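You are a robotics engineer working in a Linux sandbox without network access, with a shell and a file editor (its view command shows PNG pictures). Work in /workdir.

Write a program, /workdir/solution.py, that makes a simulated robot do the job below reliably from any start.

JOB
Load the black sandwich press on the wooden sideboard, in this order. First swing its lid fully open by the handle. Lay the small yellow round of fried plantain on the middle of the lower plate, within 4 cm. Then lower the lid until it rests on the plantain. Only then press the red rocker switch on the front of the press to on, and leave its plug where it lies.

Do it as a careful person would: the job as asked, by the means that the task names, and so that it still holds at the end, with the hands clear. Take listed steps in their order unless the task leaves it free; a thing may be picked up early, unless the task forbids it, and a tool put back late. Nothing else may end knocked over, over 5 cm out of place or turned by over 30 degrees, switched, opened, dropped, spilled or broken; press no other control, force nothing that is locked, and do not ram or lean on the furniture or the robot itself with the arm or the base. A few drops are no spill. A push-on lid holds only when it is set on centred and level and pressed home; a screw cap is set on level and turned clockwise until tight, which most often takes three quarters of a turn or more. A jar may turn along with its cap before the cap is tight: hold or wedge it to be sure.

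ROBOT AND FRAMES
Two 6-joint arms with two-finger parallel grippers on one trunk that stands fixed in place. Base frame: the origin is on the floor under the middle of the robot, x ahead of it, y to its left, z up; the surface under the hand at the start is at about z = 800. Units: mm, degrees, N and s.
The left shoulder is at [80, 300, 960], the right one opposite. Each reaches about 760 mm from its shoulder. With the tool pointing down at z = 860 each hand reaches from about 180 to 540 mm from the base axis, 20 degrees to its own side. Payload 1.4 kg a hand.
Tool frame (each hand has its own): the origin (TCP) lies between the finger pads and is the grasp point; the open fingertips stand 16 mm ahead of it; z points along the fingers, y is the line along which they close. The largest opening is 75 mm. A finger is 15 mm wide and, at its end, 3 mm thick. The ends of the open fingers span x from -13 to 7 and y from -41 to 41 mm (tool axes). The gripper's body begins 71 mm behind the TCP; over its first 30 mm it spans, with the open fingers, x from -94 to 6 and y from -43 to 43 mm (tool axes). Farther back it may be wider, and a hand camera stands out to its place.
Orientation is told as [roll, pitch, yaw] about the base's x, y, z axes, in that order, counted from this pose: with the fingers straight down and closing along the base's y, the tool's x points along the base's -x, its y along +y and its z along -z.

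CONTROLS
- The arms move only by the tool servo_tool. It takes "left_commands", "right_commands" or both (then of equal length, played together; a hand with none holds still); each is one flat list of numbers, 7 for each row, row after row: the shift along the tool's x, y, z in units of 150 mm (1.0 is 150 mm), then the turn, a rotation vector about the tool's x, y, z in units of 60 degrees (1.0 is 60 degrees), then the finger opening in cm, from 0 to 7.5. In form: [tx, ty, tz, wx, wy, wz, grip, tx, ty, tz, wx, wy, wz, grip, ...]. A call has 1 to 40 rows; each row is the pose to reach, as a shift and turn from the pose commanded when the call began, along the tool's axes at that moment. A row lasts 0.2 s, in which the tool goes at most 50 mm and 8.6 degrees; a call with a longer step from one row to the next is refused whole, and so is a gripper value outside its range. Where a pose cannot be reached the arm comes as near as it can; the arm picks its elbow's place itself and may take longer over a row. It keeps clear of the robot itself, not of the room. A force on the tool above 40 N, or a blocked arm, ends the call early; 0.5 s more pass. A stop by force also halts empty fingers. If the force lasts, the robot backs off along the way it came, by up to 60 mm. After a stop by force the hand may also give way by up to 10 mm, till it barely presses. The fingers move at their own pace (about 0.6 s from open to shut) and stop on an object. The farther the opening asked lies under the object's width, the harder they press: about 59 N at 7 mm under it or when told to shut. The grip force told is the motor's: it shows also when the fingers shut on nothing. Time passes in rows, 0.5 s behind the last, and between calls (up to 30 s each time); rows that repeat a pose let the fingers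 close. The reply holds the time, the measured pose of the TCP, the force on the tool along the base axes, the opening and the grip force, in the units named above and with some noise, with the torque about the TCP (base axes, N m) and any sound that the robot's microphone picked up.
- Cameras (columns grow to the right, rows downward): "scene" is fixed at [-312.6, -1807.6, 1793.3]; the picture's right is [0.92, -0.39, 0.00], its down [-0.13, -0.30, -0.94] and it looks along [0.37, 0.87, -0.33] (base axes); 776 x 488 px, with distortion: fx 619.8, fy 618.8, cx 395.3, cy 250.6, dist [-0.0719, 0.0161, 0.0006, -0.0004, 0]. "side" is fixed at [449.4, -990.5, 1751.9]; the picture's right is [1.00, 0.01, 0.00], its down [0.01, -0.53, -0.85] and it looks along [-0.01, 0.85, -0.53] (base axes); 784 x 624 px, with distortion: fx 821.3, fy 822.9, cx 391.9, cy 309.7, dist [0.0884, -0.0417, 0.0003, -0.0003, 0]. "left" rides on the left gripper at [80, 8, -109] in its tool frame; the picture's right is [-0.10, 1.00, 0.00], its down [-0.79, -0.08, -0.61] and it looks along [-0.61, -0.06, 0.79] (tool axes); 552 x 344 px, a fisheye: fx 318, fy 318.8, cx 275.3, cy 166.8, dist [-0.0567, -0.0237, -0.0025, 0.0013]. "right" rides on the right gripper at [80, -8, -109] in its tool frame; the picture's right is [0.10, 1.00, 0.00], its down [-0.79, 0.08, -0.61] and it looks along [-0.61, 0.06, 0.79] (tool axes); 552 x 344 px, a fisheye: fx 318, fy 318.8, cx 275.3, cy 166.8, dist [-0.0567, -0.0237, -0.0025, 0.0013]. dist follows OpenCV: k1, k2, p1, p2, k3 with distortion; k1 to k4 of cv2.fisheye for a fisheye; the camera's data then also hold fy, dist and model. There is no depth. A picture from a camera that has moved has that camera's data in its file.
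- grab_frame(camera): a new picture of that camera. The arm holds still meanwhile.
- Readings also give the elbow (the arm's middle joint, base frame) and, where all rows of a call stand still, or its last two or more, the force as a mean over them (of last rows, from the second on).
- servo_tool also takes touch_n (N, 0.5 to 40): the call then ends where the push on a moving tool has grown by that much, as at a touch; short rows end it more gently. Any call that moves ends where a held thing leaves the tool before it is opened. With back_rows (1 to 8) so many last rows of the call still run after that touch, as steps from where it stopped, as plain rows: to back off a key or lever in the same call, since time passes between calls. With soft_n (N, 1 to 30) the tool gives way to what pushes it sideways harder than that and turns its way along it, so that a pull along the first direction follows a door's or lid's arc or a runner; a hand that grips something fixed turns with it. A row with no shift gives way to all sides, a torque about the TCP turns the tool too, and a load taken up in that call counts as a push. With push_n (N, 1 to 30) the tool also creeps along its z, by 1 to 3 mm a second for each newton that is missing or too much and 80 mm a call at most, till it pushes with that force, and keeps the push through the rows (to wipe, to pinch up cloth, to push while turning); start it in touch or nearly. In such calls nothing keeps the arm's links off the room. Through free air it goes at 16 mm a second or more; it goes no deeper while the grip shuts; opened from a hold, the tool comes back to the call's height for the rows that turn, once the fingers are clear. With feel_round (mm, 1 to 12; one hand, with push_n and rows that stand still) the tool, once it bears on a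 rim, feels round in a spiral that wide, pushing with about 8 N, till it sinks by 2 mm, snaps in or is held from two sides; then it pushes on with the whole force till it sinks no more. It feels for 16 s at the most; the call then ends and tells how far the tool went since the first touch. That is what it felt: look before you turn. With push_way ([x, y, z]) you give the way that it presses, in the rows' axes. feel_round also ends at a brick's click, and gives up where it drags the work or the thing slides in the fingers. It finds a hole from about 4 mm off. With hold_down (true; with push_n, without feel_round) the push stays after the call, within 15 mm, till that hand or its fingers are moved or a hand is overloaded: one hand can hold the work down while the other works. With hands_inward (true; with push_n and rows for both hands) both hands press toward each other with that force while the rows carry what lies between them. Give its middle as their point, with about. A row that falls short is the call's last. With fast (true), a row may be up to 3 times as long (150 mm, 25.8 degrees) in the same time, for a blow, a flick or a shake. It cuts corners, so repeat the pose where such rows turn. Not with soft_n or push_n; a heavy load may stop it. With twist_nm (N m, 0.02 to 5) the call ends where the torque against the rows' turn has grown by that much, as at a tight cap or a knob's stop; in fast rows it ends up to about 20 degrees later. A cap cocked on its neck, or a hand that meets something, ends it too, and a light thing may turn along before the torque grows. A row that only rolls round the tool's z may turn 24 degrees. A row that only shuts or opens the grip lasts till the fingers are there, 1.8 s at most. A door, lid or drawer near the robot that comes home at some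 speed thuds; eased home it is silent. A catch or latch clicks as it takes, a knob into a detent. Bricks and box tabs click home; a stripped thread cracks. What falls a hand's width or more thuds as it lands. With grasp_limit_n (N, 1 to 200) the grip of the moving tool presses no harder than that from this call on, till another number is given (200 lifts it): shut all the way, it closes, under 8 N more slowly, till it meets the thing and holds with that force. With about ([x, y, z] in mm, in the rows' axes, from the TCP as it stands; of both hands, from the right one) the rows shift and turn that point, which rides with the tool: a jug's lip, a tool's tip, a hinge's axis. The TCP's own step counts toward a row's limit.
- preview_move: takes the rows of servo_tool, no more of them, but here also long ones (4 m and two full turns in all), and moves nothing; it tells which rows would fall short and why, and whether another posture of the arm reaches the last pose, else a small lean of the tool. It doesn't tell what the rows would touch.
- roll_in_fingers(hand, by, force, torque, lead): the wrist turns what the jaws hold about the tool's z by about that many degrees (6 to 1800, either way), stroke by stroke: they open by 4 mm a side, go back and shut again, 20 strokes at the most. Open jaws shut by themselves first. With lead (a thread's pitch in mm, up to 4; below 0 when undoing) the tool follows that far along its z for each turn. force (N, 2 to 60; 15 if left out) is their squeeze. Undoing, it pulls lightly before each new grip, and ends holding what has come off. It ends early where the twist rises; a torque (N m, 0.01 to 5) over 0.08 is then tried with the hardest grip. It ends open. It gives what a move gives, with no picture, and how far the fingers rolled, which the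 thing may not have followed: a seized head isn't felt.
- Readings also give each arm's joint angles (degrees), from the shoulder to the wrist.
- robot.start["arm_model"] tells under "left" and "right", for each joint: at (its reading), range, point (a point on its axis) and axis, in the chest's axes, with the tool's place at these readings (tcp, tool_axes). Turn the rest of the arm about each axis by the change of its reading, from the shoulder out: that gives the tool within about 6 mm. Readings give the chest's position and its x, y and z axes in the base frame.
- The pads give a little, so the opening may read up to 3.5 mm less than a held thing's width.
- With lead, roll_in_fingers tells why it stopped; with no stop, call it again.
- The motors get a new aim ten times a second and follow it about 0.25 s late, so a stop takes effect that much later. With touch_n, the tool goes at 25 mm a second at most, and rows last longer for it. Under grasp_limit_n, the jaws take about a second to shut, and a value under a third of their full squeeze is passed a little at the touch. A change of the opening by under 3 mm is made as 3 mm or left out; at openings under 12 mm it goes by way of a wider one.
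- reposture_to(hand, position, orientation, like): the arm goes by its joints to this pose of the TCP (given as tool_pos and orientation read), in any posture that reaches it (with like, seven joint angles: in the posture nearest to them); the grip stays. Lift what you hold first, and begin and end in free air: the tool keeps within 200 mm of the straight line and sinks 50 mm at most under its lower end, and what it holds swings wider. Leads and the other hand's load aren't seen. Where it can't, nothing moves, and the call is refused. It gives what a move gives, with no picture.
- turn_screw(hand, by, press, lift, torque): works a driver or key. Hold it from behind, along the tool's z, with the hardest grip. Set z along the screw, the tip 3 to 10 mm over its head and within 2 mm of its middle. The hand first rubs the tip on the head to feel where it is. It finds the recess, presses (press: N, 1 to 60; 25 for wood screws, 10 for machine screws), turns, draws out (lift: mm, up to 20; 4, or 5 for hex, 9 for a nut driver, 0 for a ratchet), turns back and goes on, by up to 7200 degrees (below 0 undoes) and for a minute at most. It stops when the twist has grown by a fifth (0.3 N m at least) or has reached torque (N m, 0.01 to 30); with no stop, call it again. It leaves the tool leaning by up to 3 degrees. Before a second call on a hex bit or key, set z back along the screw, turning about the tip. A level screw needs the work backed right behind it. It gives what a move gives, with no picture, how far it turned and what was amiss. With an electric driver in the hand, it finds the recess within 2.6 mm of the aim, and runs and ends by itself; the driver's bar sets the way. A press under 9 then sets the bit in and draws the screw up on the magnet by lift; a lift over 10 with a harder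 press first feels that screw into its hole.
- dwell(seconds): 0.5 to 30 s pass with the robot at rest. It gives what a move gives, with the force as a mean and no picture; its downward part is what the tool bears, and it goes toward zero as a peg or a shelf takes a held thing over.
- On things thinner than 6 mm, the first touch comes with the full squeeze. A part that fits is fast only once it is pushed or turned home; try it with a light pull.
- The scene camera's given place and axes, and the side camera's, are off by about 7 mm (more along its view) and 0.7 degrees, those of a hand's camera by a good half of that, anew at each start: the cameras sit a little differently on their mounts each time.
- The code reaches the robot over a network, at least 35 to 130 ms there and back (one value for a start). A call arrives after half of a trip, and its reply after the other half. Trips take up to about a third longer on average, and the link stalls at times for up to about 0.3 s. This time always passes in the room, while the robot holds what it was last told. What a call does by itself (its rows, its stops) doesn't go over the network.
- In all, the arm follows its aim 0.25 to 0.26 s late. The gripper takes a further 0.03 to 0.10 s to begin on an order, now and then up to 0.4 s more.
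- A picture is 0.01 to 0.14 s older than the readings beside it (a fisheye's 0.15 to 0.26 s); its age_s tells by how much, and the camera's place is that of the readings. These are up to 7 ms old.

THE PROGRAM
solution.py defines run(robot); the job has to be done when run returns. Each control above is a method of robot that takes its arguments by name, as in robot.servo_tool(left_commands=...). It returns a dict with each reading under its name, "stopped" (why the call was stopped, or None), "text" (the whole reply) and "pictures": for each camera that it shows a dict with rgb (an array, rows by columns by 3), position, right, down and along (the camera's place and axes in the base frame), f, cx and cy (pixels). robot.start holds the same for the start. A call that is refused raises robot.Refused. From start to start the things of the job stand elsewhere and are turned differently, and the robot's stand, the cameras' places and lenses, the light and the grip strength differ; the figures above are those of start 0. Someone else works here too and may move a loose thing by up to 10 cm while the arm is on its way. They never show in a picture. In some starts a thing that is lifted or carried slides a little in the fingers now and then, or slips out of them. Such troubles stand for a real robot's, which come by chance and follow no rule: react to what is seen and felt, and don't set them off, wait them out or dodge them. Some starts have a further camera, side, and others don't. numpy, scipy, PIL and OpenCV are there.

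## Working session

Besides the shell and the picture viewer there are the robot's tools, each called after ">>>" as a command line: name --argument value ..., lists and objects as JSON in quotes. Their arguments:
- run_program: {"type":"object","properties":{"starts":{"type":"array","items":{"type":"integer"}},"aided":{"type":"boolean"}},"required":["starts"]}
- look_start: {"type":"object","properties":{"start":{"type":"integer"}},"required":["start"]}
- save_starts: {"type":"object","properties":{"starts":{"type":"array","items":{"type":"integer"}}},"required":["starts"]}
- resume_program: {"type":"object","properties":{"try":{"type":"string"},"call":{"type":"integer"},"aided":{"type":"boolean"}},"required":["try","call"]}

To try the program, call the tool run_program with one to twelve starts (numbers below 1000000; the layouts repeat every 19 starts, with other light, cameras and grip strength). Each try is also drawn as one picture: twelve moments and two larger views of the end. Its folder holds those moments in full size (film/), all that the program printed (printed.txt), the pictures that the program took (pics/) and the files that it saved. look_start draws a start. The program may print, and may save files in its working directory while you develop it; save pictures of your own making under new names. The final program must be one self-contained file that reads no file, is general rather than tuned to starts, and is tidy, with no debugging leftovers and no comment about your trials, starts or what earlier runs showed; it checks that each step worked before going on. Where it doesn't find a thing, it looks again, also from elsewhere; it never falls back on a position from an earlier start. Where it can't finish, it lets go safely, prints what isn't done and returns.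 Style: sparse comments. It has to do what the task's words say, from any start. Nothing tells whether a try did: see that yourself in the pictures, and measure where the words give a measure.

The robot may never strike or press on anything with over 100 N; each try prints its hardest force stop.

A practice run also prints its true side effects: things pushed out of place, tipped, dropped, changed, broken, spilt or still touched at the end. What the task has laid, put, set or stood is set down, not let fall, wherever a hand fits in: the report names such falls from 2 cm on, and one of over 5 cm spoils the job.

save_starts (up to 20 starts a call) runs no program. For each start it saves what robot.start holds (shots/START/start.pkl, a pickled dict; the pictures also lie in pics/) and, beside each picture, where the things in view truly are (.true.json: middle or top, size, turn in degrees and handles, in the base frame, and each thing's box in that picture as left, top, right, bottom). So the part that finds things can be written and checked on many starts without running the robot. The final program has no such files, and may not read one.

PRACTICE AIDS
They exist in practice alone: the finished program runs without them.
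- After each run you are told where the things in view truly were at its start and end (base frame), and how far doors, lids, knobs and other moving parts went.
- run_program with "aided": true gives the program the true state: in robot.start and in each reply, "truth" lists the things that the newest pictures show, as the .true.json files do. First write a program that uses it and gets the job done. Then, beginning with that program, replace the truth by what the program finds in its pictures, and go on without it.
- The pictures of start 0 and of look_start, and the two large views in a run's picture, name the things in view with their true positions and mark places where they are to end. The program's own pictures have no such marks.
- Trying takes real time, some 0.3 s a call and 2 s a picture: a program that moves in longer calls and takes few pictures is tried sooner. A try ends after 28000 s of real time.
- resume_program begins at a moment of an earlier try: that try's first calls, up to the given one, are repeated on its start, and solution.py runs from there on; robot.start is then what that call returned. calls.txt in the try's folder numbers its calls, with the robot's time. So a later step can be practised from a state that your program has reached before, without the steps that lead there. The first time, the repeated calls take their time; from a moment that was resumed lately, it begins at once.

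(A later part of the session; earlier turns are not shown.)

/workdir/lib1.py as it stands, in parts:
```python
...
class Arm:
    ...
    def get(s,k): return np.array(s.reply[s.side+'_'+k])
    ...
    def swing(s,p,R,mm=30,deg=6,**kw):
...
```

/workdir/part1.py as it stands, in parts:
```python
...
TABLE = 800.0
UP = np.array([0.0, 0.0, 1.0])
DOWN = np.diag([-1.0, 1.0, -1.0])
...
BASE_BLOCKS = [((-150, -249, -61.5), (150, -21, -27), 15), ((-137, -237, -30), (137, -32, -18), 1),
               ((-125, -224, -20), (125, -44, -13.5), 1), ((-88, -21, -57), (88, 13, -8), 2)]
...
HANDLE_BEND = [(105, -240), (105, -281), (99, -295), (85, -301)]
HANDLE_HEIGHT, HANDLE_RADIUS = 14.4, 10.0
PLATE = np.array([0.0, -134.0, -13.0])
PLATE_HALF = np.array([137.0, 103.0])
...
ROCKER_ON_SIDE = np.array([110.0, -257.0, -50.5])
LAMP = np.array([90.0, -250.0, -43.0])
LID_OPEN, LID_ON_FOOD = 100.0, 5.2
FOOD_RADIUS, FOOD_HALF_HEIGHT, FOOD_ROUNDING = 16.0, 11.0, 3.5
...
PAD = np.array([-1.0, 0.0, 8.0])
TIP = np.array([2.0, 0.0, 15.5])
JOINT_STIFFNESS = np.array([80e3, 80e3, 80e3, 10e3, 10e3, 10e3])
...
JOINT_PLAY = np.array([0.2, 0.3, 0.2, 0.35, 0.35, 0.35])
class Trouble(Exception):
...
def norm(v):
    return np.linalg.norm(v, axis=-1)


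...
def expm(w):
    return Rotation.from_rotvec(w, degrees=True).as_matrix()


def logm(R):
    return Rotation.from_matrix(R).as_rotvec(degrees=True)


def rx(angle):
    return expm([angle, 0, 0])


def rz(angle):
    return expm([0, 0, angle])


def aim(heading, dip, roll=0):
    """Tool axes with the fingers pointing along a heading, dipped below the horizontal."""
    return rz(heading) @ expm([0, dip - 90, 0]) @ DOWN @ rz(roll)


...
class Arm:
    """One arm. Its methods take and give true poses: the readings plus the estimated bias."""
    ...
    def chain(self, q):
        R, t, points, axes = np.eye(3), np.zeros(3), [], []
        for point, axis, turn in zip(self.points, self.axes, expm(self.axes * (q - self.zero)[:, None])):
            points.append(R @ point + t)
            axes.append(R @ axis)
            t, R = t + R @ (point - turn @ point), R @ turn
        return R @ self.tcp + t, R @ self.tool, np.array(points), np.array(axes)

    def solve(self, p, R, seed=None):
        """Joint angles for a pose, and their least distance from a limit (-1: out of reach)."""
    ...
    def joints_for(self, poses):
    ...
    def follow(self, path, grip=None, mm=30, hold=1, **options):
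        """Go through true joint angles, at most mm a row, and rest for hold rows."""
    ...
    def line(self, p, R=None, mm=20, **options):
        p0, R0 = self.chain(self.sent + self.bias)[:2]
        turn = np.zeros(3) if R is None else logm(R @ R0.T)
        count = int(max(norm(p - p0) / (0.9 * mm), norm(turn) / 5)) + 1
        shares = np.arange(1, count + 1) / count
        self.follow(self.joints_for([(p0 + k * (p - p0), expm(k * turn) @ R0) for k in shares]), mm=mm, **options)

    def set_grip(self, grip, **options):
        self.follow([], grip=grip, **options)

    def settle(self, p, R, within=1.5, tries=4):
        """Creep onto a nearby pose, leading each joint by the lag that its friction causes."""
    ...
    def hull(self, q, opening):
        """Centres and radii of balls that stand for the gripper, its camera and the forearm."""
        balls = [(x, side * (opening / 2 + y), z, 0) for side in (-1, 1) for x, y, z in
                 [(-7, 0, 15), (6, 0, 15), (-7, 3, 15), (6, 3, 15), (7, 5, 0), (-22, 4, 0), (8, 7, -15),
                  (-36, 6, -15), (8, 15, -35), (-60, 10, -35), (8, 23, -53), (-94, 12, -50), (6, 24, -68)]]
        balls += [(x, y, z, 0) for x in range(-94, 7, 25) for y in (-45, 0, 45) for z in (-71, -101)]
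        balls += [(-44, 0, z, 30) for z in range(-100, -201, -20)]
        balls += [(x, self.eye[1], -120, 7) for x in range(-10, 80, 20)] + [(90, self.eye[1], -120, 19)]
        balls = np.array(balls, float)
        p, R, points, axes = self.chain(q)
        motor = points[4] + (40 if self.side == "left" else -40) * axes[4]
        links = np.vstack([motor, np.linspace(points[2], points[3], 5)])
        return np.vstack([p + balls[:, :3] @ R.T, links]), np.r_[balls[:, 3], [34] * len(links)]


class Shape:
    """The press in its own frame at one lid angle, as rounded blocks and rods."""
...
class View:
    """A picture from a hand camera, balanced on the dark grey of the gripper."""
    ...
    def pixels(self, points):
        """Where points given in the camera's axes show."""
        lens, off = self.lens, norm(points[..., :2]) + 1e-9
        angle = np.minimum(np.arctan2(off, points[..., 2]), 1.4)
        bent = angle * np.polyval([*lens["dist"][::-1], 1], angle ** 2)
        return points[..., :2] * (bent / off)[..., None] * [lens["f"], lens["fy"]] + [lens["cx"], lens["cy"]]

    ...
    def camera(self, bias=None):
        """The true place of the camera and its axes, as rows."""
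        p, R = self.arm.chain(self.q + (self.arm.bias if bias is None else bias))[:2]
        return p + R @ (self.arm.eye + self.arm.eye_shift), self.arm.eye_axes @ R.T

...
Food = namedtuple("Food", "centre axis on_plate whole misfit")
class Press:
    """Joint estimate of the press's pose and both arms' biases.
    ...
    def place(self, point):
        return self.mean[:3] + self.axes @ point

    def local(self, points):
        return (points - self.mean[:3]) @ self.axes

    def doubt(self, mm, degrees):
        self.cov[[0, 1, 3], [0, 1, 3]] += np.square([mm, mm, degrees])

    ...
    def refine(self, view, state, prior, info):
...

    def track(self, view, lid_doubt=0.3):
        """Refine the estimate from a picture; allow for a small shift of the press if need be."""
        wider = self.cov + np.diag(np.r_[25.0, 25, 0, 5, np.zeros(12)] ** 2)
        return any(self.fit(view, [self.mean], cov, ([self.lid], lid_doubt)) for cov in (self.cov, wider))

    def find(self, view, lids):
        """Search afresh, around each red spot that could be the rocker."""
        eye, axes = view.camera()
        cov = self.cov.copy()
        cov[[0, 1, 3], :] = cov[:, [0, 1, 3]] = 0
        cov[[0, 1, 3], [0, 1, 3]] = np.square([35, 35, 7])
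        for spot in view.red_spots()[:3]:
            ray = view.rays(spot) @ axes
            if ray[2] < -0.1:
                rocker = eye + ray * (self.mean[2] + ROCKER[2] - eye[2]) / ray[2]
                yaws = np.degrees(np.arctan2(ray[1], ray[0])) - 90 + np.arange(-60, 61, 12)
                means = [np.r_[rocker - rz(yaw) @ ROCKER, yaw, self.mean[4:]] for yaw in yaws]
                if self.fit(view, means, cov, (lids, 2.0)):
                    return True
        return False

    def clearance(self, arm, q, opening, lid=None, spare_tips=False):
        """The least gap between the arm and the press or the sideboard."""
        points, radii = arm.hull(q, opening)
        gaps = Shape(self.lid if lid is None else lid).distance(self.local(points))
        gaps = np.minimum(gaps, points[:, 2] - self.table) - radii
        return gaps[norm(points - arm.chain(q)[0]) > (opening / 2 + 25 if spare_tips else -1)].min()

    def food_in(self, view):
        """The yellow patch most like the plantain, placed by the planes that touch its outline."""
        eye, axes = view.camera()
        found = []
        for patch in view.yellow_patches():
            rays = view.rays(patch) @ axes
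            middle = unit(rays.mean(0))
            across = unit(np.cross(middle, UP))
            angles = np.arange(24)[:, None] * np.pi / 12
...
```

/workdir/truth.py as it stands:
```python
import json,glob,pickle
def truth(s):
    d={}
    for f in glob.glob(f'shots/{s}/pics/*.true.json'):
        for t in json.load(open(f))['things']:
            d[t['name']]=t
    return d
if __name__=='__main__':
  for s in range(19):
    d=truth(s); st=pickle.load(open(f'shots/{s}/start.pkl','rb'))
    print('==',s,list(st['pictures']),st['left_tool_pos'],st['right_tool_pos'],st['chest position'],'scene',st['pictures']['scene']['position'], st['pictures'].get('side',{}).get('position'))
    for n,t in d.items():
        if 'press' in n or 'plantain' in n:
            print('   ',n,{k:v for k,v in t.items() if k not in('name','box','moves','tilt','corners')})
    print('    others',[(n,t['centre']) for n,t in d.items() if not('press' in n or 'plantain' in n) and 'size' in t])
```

```bash
cd /workdir && python3 - <<'E'
s=open('/workdir/part1.py').read()
i=s.index("    def clearance(self"); j=s.index("    def food_in(self")
s=s[:i]+'''    def clearance(self, arm, joints, opening):
        """The least gap from the arm to press and sideboard; the fingertips may come nearer."""
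        shape, least = Shape(self.lid), np.inf
        for q in joints:
            points, radii = arm.hull(q, opening)
            gaps = np.minimum(shape.distance(self.local(points)), points[:, 2] - self.table)
            least = min(least, (gaps - radii).min())
        return least

'''+s[j:]
s=s.replace("""        balls = [(x, side * (opening / 2 + y), z, 0) for side in (-1, 1) for x, y, z in
""","""        balls = [(x, side * (opening / 2 + y), z, -8 if z >= 0 else 0) for side in (-1, 1) for x, y, z in
""")
s=s.replace('''    def track(self, view, lid_doubt=0.3):
        """Refine the estimate from a picture; allow for a small shift of the press if need be."""
        wider = self.cov + np.diag(np.r_[25.0, 25, 0, 5, np.zeros(12)] ** 2)
        return any(self.fit(view, [self.mean], cov, ([self.lid], lid_doubt)) for cov in (self.cov, wider))
''','''    def track(self, view, lids=None):
        """Refine the estimate from a picture, and the lid's angle too if guesses for it are given."""
        wider = self.cov + np.diag(np.r_[25.0, 25, 0, 5, np.zeros(12)] ** 2)
        lids = ([self.lid], 0.3) if lids is None else (lids, 2.5)
        return any(self.fit(view, [self.mean], cov, lids) for cov in (self.cov, wider))

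    def agrees(self, view):
        """Whether a picture too poor to measure in shows the press about where it is thought to be."""
        prior = np.r_[self.mean, np.zeros(6), self.lid]
        info = np.linalg.inv(block_diag(self.cov, np.diag(np.r_[JOINT_PLAY, 0.3] ** 2)))
        return self.refine(view, prior, prior, info).share > 0.25
''')
s=s.replace("if self.fit(view, means, cov, (lids, 2.0)):","if self.fit(view, means, cov, (lids, 2.5)):")
open('/workdir/part1.py','w').write(s)
E
cat > part2.py <<'E'


class Job:
    """The left hand works the lid; the right hand lays the plantain in and presses the switch."""

    def __init__(self, robot):
        self.left, self.right = Arm(robot, "left"), Arm(robot, "right")
        self.press = Press([self.left, self.right])
        self.found = False
        self.food = None
        self.at_handle = False
        self.to_do = ["open the lid", "lay the plantain on the plate", "lower the lid", "switch the press on"]

    def run(self):
        for arm in (self.right, self.left):
            p = arm.pose()[0]
            arm.line(np.array([p[0] - 15, p[1], max(p[2], TABLE + 200)]), aim(0, 80))
        self.find_press([0.0])
        for _ in range(3):
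            self.retry(self.open_lid, 3)
            self.retry(self.load, 6)
            self.retry(self.lower_lid, 3)
            if self.press.lid > LID_ON_FOOD / 2:
                break
        else:
            raise Trouble("the lid does not rest on the plantain")
        self.retry(self.switch_on, 5)
        self.stand_back()

    def retry(self, step, attempts):
        """Repeat a step until it passes its own check, letting go after each failure."""
        for attempt in range(attempts):
            try:
                return step(attempt)
            except Trouble as trouble:
                if attempt == attempts - 1:
                    raise
                print(f"{step.__name__}: {trouble}; trying again")
                self.let_go()

    def done(self, count):
        self.steps_done = count

    # Moving about and looking

    def travel(self, arm, p, R, **options):
        """Go to a pose by the joints, over the top if the direct way passes near the press."""
        start, goal = arm.sent + arm.bias, arm.joints_for([(p, R)])[0]
        if not self.found:
            return arm.follow([goal], **options)
        p0, R0 = arm.chain(start)[:2]
        need = min(25, self.press.clearance(arm, [start, goal], arm.grip)) - 4
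        for lift in (None, 0, 50, 110):
            stops = [start, goal]
            if lift is not None:
                top = max(p0[2], p[2]) + lift
                stops[1:1] = arm.joints_for([(np.r_[p0[:2], top], R0), (np.r_[p[:2], top], R)])
            way = np.vstack([np.linspace(a, b, 12) for a, b in zip(stops, stops[1:])])
            if self.press.clearance(arm, way, arm.grip) > need:
                return arm.follow(stops[1:], **options)
        raise Trouble(f"no free way for the {arm.side} hand")

    def go(self, arm, point, heading, dip, **options):
        """Travel to a pose given in the press's frame."""
        self.travel(arm, self.press.place(point), self.press.axes @ aim(heading, dip), **options)

    def bearing(self, point):
        dx, dy = (point - self.right.points[0])[:2]
        return np.degrees(np.arctan2(dy, dx))

    def find_press(self, lids):
        for p, heading, dip in (((400, -320, 1030), 58, 54), ((340, -300, 1060), 45, 58),
                                ((430, -330, 1060), 80, 56), ((340, -280, 1060), 15, 62)):
            self.travel(self.right, np.array(p, float), aim(heading, dip), grip=75, hold=2)
            view = View(self.right)
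            if self.found and self.press.track(view, lids) or self.press.find(view, lids):
                self.found = True
                self.food = self.press.food_in(view)
                return
        raise Trouble("the sandwich press was not found")

    def stand_back(self):
        self.go(self.right, (20, -480, 125), 80, 54, hold=2)

    def choose(self, poses, opening, gap=11):
        """The first right-hand pose that is well in reach and clear of the press, else the clearest."""
        rated = []
        for p, R in poses:
            q, room = self.right.solve(p, R, np.array([self.bearing(p), 40, 80, 20, 80, 0]))
            if room > 5 and q[2] > 22:
                rated.append((self.press.clearance(self.right, [q], opening), p, R))
                if rated[-1][0] >= gap:
                    break
        clearance, p, R = max(rated, key=lambda r: r[0], default=(0, None, None))
        if clearance < 5:
            raise Trouble("no room for the right hand")
        return p, R

    # The lid

    def handle_pose(self, lid, back=0.0, up=0.0):
        """The left hand astride the bar, leaning so that its wrist can follow the whole swing."""
        lean, frame = rx(38), self.press.axes @ rx(-lid)
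        R = lean @ aim(0, 28)
        p = np.array([-35, HANDLE_BEND[-1][1], HANDLE_HEIGHT]) + (up - 8) * lean[:, 2] - back * R[:, 2]
        return self.press.mean[:3] + frame @ p, frame @ R

    def hand_angle(self):
        now, shut = self.press.local(self.left.pose()[0]), self.press.local(self.handle_pose(0)[0])
        return np.degrees(np.arctan2(now[2], -now[1]) - np.arctan2(shut[2], -shut[1]))

    def swing_lid(self, start, end, pace=2.0, hold=0):
        angles = np.linspace(start, end, int(abs(end - start) / pace) + 2)
        self.left.follow(self.left.joints_for([self.handle_pose(a) for a in angles]), hold=hold)

    def reach_handle(self):
        left, press = self.left, self.press
        seen = 0
        for point, R in (((-215, -110, 205), aim(-12, 60)), ((-150, -260, 140), aim(-2, 70)),
                         ((-125, -375, 120), rx(36) @ aim(0, 62))):
            if press.lid < 15:
                self.travel(left, press.place(point), press.axes @ R, grip=75, hold=2)
                seen += press.track(View(left))
        if seen < 2 and press.lid < 15:
            raise Trouble("the left hand does not see the press")
        self.travel(left, *self.handle_pose(press.lid, 70, 60), grip=58)
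        self.at_handle = True
        left.line(*self.handle_pose(press.lid, 60), hold=2)
        if press.lid < 15 and not press.agrees(View(left)):
            raise Trouble("the handle is not where it was")
        left.line(*self.handle_pose(press.lid, 10), mm=8)
        left.settle(*self.handle_pose(press.lid), within=2.5, tries=3)

    def grip_handle(self):
        if not self.at_handle:
            self.reach_handle()
        self.left.set_grip(0, grasp_limit_n=30)
        if not self.holds_handle():
            raise Trouble("the fingers missed the handle")

    def holds_handle(self):
        return self.at_handle and self.left.grip == 0 and abs(self.left.opening - 2 * HANDLE_RADIUS) < 8

    def ease_down(self, start):
        """Lower the lid and stop a little under its rest, where the soft arm no longer carries it."""
        if start > 13:
            self.swing_lid(start, 12)
        self.swing_lid(min(start, 12), LID_ON_FOOD - 1.2, pace=0.6, hold=3)
        self.press.doubt(2, 0.7)

    def leave_handle(self):
        for grip in (30, 42, 58):
            self.left.set_grip(max(grip, self.left.grip), hold=2)
        angle = self.hand_angle()
        self.left.line(*self.handle_pose(angle, 70, 15), mm=12, hold=0)
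        self.left.line(*self.handle_pose(angle, 70, 70), hold=0)
        self.at_handle = False
        self.go(self.left, (-215, -110, 205), -12, 60)

    def open_lid(self, attempt):
        if attempt:
            self.find_press([0.0, LID_OPEN, 8.0, 30.0, 55.0, 80.0])
        if self.press.lid < LID_OPEN - 3.5:
            self.grip_handle()
            self.swing_lid(self.press.lid, LID_OPEN + 1.5 + attempt, hold=3)
            self.left.set_grip(40, hold=3)
            self.press.doubt(2, 0.7)
            self.find_press([LID_OPEN, 0.0])
            self.look_at_plate([self.press.lid])
        if self.press.lid < LID_OPEN - 3.5:
            raise Trouble(f"the lid stands at {self.press.lid:.0f} degrees")
        self.done(1)

    def lower_lid(self, attempt):
        self.stand_back()
        if attempt:
            self.find_press([LID_ON_FOOD, LID_OPEN, 0.0, 15.0, 30.0, 55.0, 80.0])
        if self.press.lid > LID_ON_FOOD + 2.5:
            self.grip_handle()
            self.ease_down(self.press.lid)
            self.press.lid = LID_ON_FOOD
            self.leave_handle()
            self.stand_back()
            if not self.press.track(View(self.right), [LID_ON_FOOD, 0.0, 12.0]):
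                raise Trouble("the lid's angle cannot be seen")
        if self.press.lid > LID_ON_FOOD + 2.5:
            raise Trouble(f"the lid stands at {self.press.lid:.0f} degrees")
        self.done(3)

    # The plantain

    def look_at_plate(self, lids=None):
        if self.press.lid < 80:
            return None
        self.go(self.right, (-70, -300, 100), self.bearing(self.press.place(PLATE)) - self.press.mean[3], 60,
                grip=75, hold=2)
        view = View(self.right)
        self.press.track(view, lids)
        return self.press.food_in(view)

    def look_for_food(self, point, distance):
        """Look at a point with the part of the picture that the fingers leave free."""
        heading, arm = self.bearing(point), self.right
        for dip in (72, 62, 54):
            R = aim(heading, dip)
            p = point - distance * aim(heading, dip - 19)[:, 2] - R @ arm.eye
            q, room = arm.solve(p, R)
            if room > 5 and self.press.clearance(arm, [q], 75) > 25:
                self.travel(arm, p, R, grip=75, hold=2)
                return self.press.food_in(View(arm))
        return None

    def find_food(self):
        """A close sighting of the plantain: where it was last seen, else anywhere in reach."""
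        spots = [np.array([x, y, TABLE]) for y in (-230, -20) for x in (460, 350, 590)]
        glimpses = itertools.chain([self.food], (self.look_for_food(spot, 330) for spot in spots),
                                   (self.look_at_plate() for _ in range(1)))
        for food in glimpses:
            for _ in range(3):
                food = food and self.look_for_food(food.centre, 210)
                if food and food.whole:
                    return food
        raise Trouble("the plantain was not found")

    def grasp_poses(self, food):
        """Upright, it is taken at the dip at which it is laid down; on its side, steeply, to turn it flat."""
        heading = self.bearing(food.centre)
        if food.axis[2]:
            dips = (45, 40, 35) if food.on_plate else (48, 55, 62, 70)
            turns = [aim(heading + turn, dip) for dip in dips for turn in (0, -15, 15, -30, 30, -50, 50, -75, 75)]
        else:
            along = (np.degrees(np.arctan2(food.axis[1], food.axis[0])) - heading + 90) % 180 - 90
            turns = [aim(heading + turn, dip) for dip in (105, 97, 90, 70, 50)
                     for turn in (along, along - np.copysign(180, along))]
        return [(food.centre + (5 if food.axis[2] else 0) * UP - R @ PAD, R) for R in turns]

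    def pick(self, food):
        """Take the plantain, looking again on the way in; gives its axis in the tool frame."""
        arm = self.right
        for _ in range(4):
            p, R = self.choose(self.grasp_poses(food), 62)
            self.travel(arm, p + 25 * UP - 35 * R[:, 2], R, grip=62, hold=2)
            before, food = food, self.press.food_in(View(arm))
            if food is None:
                raise Trouble("the plantain is no longer there")
            if food.whole and norm(food.centre - before.centre) < 15:
                break
        else:
            raise Trouble("the plantain does not stay in one place")
        p += food.centre - before.centre
        arm.line(p + 9 * UP - 5 * R[:, 2], R, mm=8)
        arm.settle(p, R, within=2, tries=3)
        again = self.press.food_in(View(arm))
        if again is None or norm(again.centre - food.centre) > 14:
            raise Trouble("the plantain is not between the fingers")
        arm.settle(p + (again.centre - food.centre) * [0.6, 0.6, 0.5], R, within=2.5, tries=2)
        arm.set_grip(0, grasp_limit_n=4)
        if not self.holds_food():
            raise Trouble("the fingers missed the plantain")
        arm.line(p + 30 * UP, R, mm=8)
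        return food.axis @ R

    def holds_food(self):
        return self.right.grip == 0 and 17 < self.right.opening < 38

    def held_centre(self, view):
        centre = view.held_food()
        if centre is None or not self.holds_food():
            raise Trouble("the plantain slipped out")
        return centre

    def lay_down(self, axis, spot):
        """Carry the held plantain low over sideboard and plate, and set it down at a spot."""
        arm, press = self.right, self.press
        held, heading = self.held_centre(View(arm, empty=False)), self.bearing(press.place(spot))

        def pose(R, spot):
            upright = abs((R @ axis)[2])
            height = FOOD_HALF_HEIGHT * upright + (FOOD_RADIUS - FOOD_ROUNDING) * np.sqrt(1 - min(upright, 1) ** 2)
            return press.place(spot) + height * UP - R @ held, R

        turns = sorted((aim(heading + turn, dip) for dip in range(34, 106, 2) for turn in (0, 12, -12)),
                       key=lambda R: -round(abs((R @ axis)[2]), 4))
        p, R = self.choose([pose(R, spot) for R in turns], 50)
        here, turned = arm.pose()
        top = press.place(PLATE)[2] + 48
        gate = press.place([-20, BASE_BLOCKS[0][0][1] - 65, 0])
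        if press.local(here)[1] < press.local(gate)[1]:
            here = np.r_[gate[:2], here[2]]
            arm.line(here, aim(self.bearing(gate), np.degrees(np.arccos(turned[2, 0] * -1) * 0
                     + np.arctan2(-turned[2, 2], -turned[2, 0]) * 180 / np.pi * np.pi / 180)), mm=15, hold=0)
        arm.line(np.r_[here[:2], top], mm=12, hold=0)
        arm.line(np.r_[p[:2], top], R, mm=15, hold=2)
        view = View(arm, empty=False)
        held = self.held_centre(view)
        press.fit(view, [press.mean], press.cov, ([press.lid], 0.3))
        p, R = pose(R, spot)
        arm.line(p + 9 * UP, R, mm=6)
        arm.settle(p - UP, R, tries=3)
        self.release_food()

    def release_food(self):
        self.right.set_grip(42, hold=2)
        self.right.set_grip(56, hold=1)
        p, R = self.right.pose()
        self.right.line(p + 55 * UP - 25 * R[:, 2], R, mm=10, hold=0)

    def in_place(self, food, within):
        return bool(food and food.on_plate and food.axis[2]
                    and norm((self.press.local(food.centre) - PLATE)[:2]) < within)

    def load(self, attempt):
        food = self.find_food()
        if not self.in_place(food, 28):
            self.food = food
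            self.lay_down(self.pick(food), PLATE)
            self.food = self.look_at_plate()
            if not self.in_place(self.food, 28):
                raise Trouble("the plantain does not lie flat on the middle of the plate")
        self.done(2)

    # The switch

    def switch_on(self, attempt):
        arm, press = self.right, self.press
        target = ROCKER_ON_SIDE + [0, 0, (0, -1.5, 1.5, 0, -1)[attempt]]
        _, R = self.choose([(press.place(target) - R @ TIP, R) for R in
                            (press.axes @ aim(90 - turn, dip, 90) for turn in (5, 10, 16, 22, 30) for dip in (25, 28, 22))], 0)

        def before_rocker(distance, up=0.0):
            return press.place(target + [0, -distance, up]) - R @ TIP, R

        self.travel(arm, *before_rocker(110, 45), grip=0, grasp_limit_n=200)
        try:
            for distance, up in ((70, 10), (26, 3)):
                arm.line(*before_rocker(distance, up), mm=10, hold=2)
                view = View(arm)
                if not press.track(view):
                    raise Trouble("the switch cannot be seen")
            clicked = self.lamp_lit(view) or self.push(before_rocker, (10, 12, 15, 19, 24)[attempt])
            arm.line(*before_rocker(30, 3), mm=8, hold=2)
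            if not (self.lamp_lit(View(arm)) or clicked):
                raise Trouble("the switch did not go over")
            self.done(4)
        finally:
            arm.line(*before_rocker(110, 45), mm=15, hold=0)

    def push(self, before_rocker, most):
        """Feel up to the rocker, then build up force through the soft joints until it clicks."""
        arm, press = self.right, self.press
        for distance, tries in ((13, 2), (6, 3), (2, 1), (-1, 1)):
            arm.settle(*before_rocker(distance), within=1.2, tries=tries)
        touch = arm.sent + arm.bias
        p, R, points, axes = arm.chain(arm.read + arm.bias)
        per_newton = np.degrees(np.cross(axes, p + R @ TIP - points) @ press.axes @ rx(-8)[:, 1] / JOINT_STIFFNESS)
        press.doubt(2, 0.7)
        clicked = False
        for force in np.arange(1.5, most + 0.1, 1.5):
            clicked = "click" in str(arm.reply.get("heard"))
            now, turned = arm.pose()
            slid = (now + turned @ TIP - p - R @ TIP) @ press.axes
            if clicked or (abs(slid) > [9, 14, 7]).any():
                break
            arm.follow([touch + force * per_newton], mm=4)
        clicked = clicked or "click" in str(arm.reply.get("heard"))
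        arm.follow([touch], mm=10, hold=0)
        return clicked

    def lamp_lit(self, view):
        eye, axes = view.camera()
        column, row = view.pixels(axes @ (self.press.place(LAMP) - eye)).astype(int)
        patch = view.lens["rgb"][max(row - 14, 0):max(row + 14, 0), max(column - 14, 0):max(column + 14, 0)]
        return (patch[..., 0] > 200).sum() > 25

    # Letting go

    def let_go(self):
        """Put down whatever a hand holds and draw the hands back from it."""
        right = self.right
        if self.holds_food():
            p, R = right.pose()
            over_plate = (abs(self.press.local(p) - PLATE)[:2] < PLATE_HALF + 15).all()
            surface = self.press.place(PLATE)[2] if over_plate else self.press.table
            right.line(np.r_[p[:2], surface + 24], R, mm=6, hold=2)
        if self.found and right.pose()[0][2] < self.press.table + 120 and self.steps_done == 1:
            self.release_food()
        if self.holds_handle() and self.hand_angle() < 90:
            self.ease_down(self.hand_angle())
        if self.at_handle and self.steps_done != 1:
            self.leave_handle()


def run(robot):
    job = Job(robot)
    job.steps_done = 0
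    try:
        job.run()
    except (Trouble, robot.Refused) as trouble:
        print(f"Stopped: {trouble}. Not done: {', '.join(job.to_do[job.steps_done:]) or 'standing back'}.")
        try:
            job.let_go()
        except (Trouble, robot.Refused) as trouble:
            print(f"Could not draw back: {trouble}.")
    else:
        print("The press is loaded, shut on the plantain and switched on.")
E
python3 - <<'E'
s=open('/workdir/part2.py').read()
s=s.replace("""            arm.line(here, aim(self.bearing(gate), np.degrees(np.arccos(turned[2, 0] * -1) * 0
                     + np.arctan2(-turned[2, 2], -turned[2, 0]) * 180 / np.pi * np.pi / 180)), mm=15, hold=0)
""","""            dip = np.degrees(np.arctan2(-turned[2, 2], -turned[2, 0]))
            arm.line(here, aim(self.bearing(gate), min(dip, 60)), mm=15, hold=0)
""")
open('/workdir/part2.py','w').write(s)
E
cat > debug.py <<'E'


# ---- development hooks ----
import pickle, time
np.set_printoptions(precision=1, suppress=True, linewidth=200)
LOG = []
class Rec:
    def __init__(s, r): s.r, s.start, s.Refused = r, r.start, r.Refused; LOG.append(('start', {}, r.start))
    def servo_tool(s, **k):
        x = s.r.servo_tool(**k); LOG.append(('servo', k, x))
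        note = [l for l in x['text'].split('\n') if not l.startswith(('t:', 'left_', 'right_', 'chest', 'left j', 'right j'))]
        if note: print('   NOTE', x['t'], ' | '.join(note)[:200])
        return x
    def grab_frame(s, **k):
        x = s.r.grab_frame(**k); LOG.append(('grab', k, x)); return x
def truth(name):
    for kind, k, x in LOG[::-1]:
        if kind == 'grab':
            t = x.get('truth') or []; t = t['things'] if isinstance(t, dict) else t
            return next((y for y in t if y['name'] == name), None)
def wrap(cls, name, after):
    f = getattr(cls, name)
    def g(s, *a, **k):
        r = f(s, *a, **k); after(s, r, *a, **k); return r
    g.__name__ = name; setattr(cls, name, g)
def npic(): return sum(k == 'grab' for k, _, _ in LOG) - 1
def show_fit(s, r, view, *a, **k):
    t = truth('sandwich press plate')
    print(f' fit#{npic()} {view.arm.side[0]}', f'{r.share:.2f}/{r.length:.0f} lid {s.lid:.1f} {s.mean[:4]} b{view.arm.bias}' if r else 'FAILED', f"true {t['now']} {t['pivot'][:2]}" if t else '')
def show_food(s, r, view):
    t = truth('fried plantain round')
    print(f' food#{npic()}', f'{r.centre} up{r.axis[2]:.0f} pl{r.on_plate:d} wh{r.whole:d} {r.misfit:.2f}' if r else None, f"true {t['centre']} {t['tilt']}" if t else '')
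def show_settle(s, r, p, R, **k):
    print(f' settle {s.side[0]} t{s.reply["t"]} miss {s.pose()[0]-p} F{np.array(s.reply[s.side+"_contact_force"])}')
def show_swing(s, r, a, b, **k):
    print(f' swing {a:.0f}>{b:.0f} hand {s.hand_angle():.1f} op {s.left.opening} miss {s.left.pose()[0]-s.handle_pose(b)[0]} F{np.array(s.left.reply["left_contact_force"])}')
wrap(Press, 'fit', show_fit); wrap(Press, 'food_in', show_food); wrap(Arm, 'settle', show_settle); wrap(Job, 'swing_lid', show_swing)
wrap(View, 'held_food', lambda s, r: print(' held', r, s.arm.opening))
wrap(Job, 'lamp_lit', lambda s, r, v: print(f' lamp#{npic()}', r))
wrap(Job, 'choose', lambda s, r, P, op, **k: print(' choose', r[0], 'head %.0f dip %.0f' % (np.degrees(np.arctan2(r[1][1, 2], r[1][0, 2])), np.degrees(np.arcsin(-r[1][2, 2]))), 'gap %.0f' % s.press.clearance(s.right, [s.right.solve(*r, np.array([s.bearing(r[0]), 40, 80, 20, 80, 0]))[0]], op)))
_run = run
def run(robot):
    try: _run(Rec(robot))
    finally:
        pickle.dump(LOG, open('log.pkl', 'wb')); print('\n' * 1500)
E
cat > mock2.py <<'E'
# kinematic dry run with perception replaced by truth
import sys,pickle,numpy as np,types
from truth import truth
S=types.ModuleType('S'); exec(open('part1.py').read()+open('part2.py').read(),S.__dict__)
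from scipy.spatial.transform import Rotation as Rot
np.set_printoptions(precision=0,suppress=True,linewidth=200)
def go(n,shift=(0,0),lying=None):
    T=truth(n); piv=np.array(T['sandwich press plate']['pivot']); W=dict(food=np.array(T['fried plantain round']['centre'])+[*shift,0],lid=0,axis=S.UP,held=None,calls=0,rows=0,gap={},on=False)
    if lying is not None: W['axis']=S.rz(lying)[0]; W['food'][2]+=5
    class Mock:
        Refused=KeyError
        def __init__(s): s.start=pickle.load(open(f'shots/{n}/start.pkl','rb')); s.st=dict(s.start); s.arms={h:S.Arm(s,h) for h in('left','right')}
        def servo_tool(s,**k):
            h='left' if 'left_commands' in k else 'right'; a=s.arms[h]; c=np.array(k[h+'_commands']).reshape(-1,7); p0,R0=a.chain(a.sent)[:2]; W['calls']+=1; W['rows']+=len(c); pl,Rl=p0,R0
            for r in c:
                p=p0+R0@r[:3]*150; R=R0@S.expm(r[3:6]*60); a.sent,m=a.solve(p,R); assert m>0 and S.norm(p-pl)<50 and S.norm(S.logm(R@Rl.T))<8.6; pl,Rl=p,R
                J=W.get('job')
                if J and J.found:
                    if not(h=='left' and J.at_handle): g=J.press.clearance(a,[a.sent],r[6]*10); key=h[0]+str(J.steps_done); W['gap'][key]=min(W['gap'].get(key,999),round(g))
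                    P,rad=a.hull(a.sent,r[6]*10); W['gap']['wall']=min(W['gap'].get('wall',999),round((piv[0]+207-P[:,0]-rad).min()))
                    d=np.hypot(np.maximum(S.norm(P[:,:2]-piv[:2]-[3,179])-55,0),np.maximum(P[:,2]-1000,0))-rad; W['gap']['lantern']=min(W['gap'].get('lantern',999),round(d.min()))
                    d=S.norm(np.maximum(abs(P-[piv[0]+55,piv[1]-822,900])-[110,110,110],0))-rad; W['gap']['radio']=min(W['gap'].get('radio',999),round(d.min()))
                    o=s.arms['left' if h=='right' else 'right']; P2,r2=o.hull(o.sent,75); W['gap']['arms']=min(W['gap'].get('arms',999),round((S.norm(P[:,None]-P2)-rad[:,None]-r2).min()))
            op=c[-1,6]*10; pv=s.st[h+'_opening']
            if h=='left' and op==0: op=21; W['lid']=np.clip(J.hand_angle(),5.2,100); W['lidheld']=1
            if h=='right' and op==0 and (W['held'] is not None or S.norm(p-W['food'])<25):
                op=30
                if W['held'] is None: W['held']=((W['food']-p)@R,W['axis']@R)
                W['food']=p+R@W['held'][0]; W['axis']=R@W['held'][1]
            elif h=='right' and W['held'] is not None:
                W['held']=None; W['tilt']=np.degrees(np.arccos(min(1,abs(W['axis'][2])))); W['axis']=S.UP
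            s.st[h+'_opening']=op; s.st[h+'_tool_pos']=p; s.st[h+'_orientation']=Rot.from_matrix(R@S.DOWN.T).as_euler('xyz',degrees=True)
            s.st['heard']='click' if h=='right' and S.norm(p+R@S.TIP-piv-S.rz(-10)@S.ROCKER_ON_SIDE)<4 and J.steps_done==3 else None
            if h=='left' and op==21: a2=J.left; a2.read=a.sent; W['lid']=float(np.clip(J.hand_angle(),5.2,100))
            return dict(s.st)
    class V:
        def __init__(s,arm,empty=True): pass
        def held_food(s): return W['held'][0]
    def fit(s,*a,**k): s.mean[:4]=[*piv,-10]; s.lid=W['lid']; return True
    S.View=V; S.Press.find=S.Press.track=S.Press.fit=S.Press.agrees=fit; S.Job.lamp_lit=lambda s,v:False
    S.Press.food_in=lambda s,v:S.Food(W['food'].copy(),W['axis'],W['food'][2]>850,True,0)
    ch=CH; out=[]
    def choose(s,P,op,**k):
        r=ch(s,P,op,**k); out.append('%.0f/%.0f'%(np.degrees(np.arctan2(r[1][1,2],r[1][0,2])),np.degrees(np.arctan2(-r[1][2,2],-r[1][2,0] if op else np.hypot(*r[1][:2,2]))))); return r
    S.Job.choose=choose
    J=W['job']=S.Job(Mock()); J.steps_done=0
    try: J.run(); res='ok'
    except S.Trouble as e: res=str(e)
    print(n,piv[:2],res,out,'tilt',round(W.get('tilt',-1)),W['calls'],W['rows'],W['gap'])
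CH=S.Job.choose
if __name__=='__main__':
    for n in sys.argv[1:]: go(int(n))
E
export OMP_NUM_THREADS=1; time python3 mock2.py 0 18 4 7 15 3 16 2 8
```

```text
open_lid: the left hand cannot reach [ 359. -147.  991.]; trying again
open_lid: the left hand cannot reach [ 359. -147.  991.]; trying again
0 [547. 201.] the left hand cannot reach [ 359. -147.  991.] [] tilt -1 11 90 {'l0': 87, 'wall': 257, 'lantern': 96, 'radio': 152, 'arms': 154, 'r0': 222}
open_lid: the left hand cannot reach [ 309. -147.  991.]; trying again
open_lid: the left hand cannot reach [ 309. -147.  991.]; trying again
18 [497. 201.] the left hand cannot reach [ 309. -147.  991.] [] tilt -1 11 90 {'l0': 87, 'wall': 228, 'lantern': 114, 'radio': 125, 'arms': 155, 'r0': 222}
open_lid: the left hand cannot reach [309. -97. 991.]; trying again
open_lid: the left hand cannot reach [309. -97. 991.]; trying again
4 [497. 251.] the left hand cannot reach [309. -97. 991.] [] tilt -1 11 91 {'l0': 87, 'wall': 228, 'lantern': 110, 'radio': 97, 'arms': 203, 'r0': 222}
open_lid: the left hand cannot reach [409. -97. 991.]; trying again
open_lid: the left hand cannot reach [409. -97. 991.]; trying again
7 [597. 251.] the left hand cannot reach [409. -97. 991.] [] tilt -1 11 89 {'l0': 87, 'wall': 320, 'lantern': 194, 'radio': 147, 'arms': 218, 'r0': 222}
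open_lid: the left hand cannot reach [409. -47. 991.]; trying again
open_lid: the left hand cannot reach [409. -47. 991.]; trying again
15 [597. 301.] the left hand cannot reach [409. -47. 991.] [] tilt -1 11 88 {'l0': 87, 'wall': 319, 'lantern': 216, 'radio': 127, 'arms': 271, 'r0': 222}
open_lid: the left hand cannot reach [359. -47. 991.]; trying again
open_lid: the left hand cannot reach [359. -47. 991.]; trying again
3 [547. 301.] the left hand cannot reach [359. -47. 991.] [] tilt -1 11 88 {'l0': 87, 'wall': 278, 'lantern': 191, 'radio': 86, 'arms': 259, 'r0': 222}
open_lid: the left hand cannot reach [359. -47. 991.]; trying again
open_lid: the left hand cannot reach [359. -47. 991.]; trying again
16 [547. 301.] the left hand cannot reach [359. -47. 991.] [] tilt -1 11 88 {'l0': 87, 'wall': 278, 'lantern': 188, 'radio': 86, 'arms': 259, 'r0': 222}
open_lid: the left hand cannot reach [359. -97. 991.]; trying again
open_lid: the left hand cannot reach [359. -97. 991.]; trying again
2 [547. 251.] the left hand cannot reach [359. -97. 991.] [] tilt -1 11 89 {'l0': 87, 'wall': 278, 'lantern': 163, 'radio': 114, 'arms': 205, 'r0': 222}
open_lid: the left hand cannot reach [359. -97. 991.]; trying again
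open_lid: the left hand cannot reach [359. -97. 991.]; trying again
8 [547. 251.] the left hand cannot reach [359. -97. 991.] [] tilt -1 11 89 {'l0': 87, 'wall': 278, 'lantern': 163, 'radio': 114, 'arms': 205, 'r0': 222}
real	0m3.411s
user	0m3.118s
sys	0m0.136s
```

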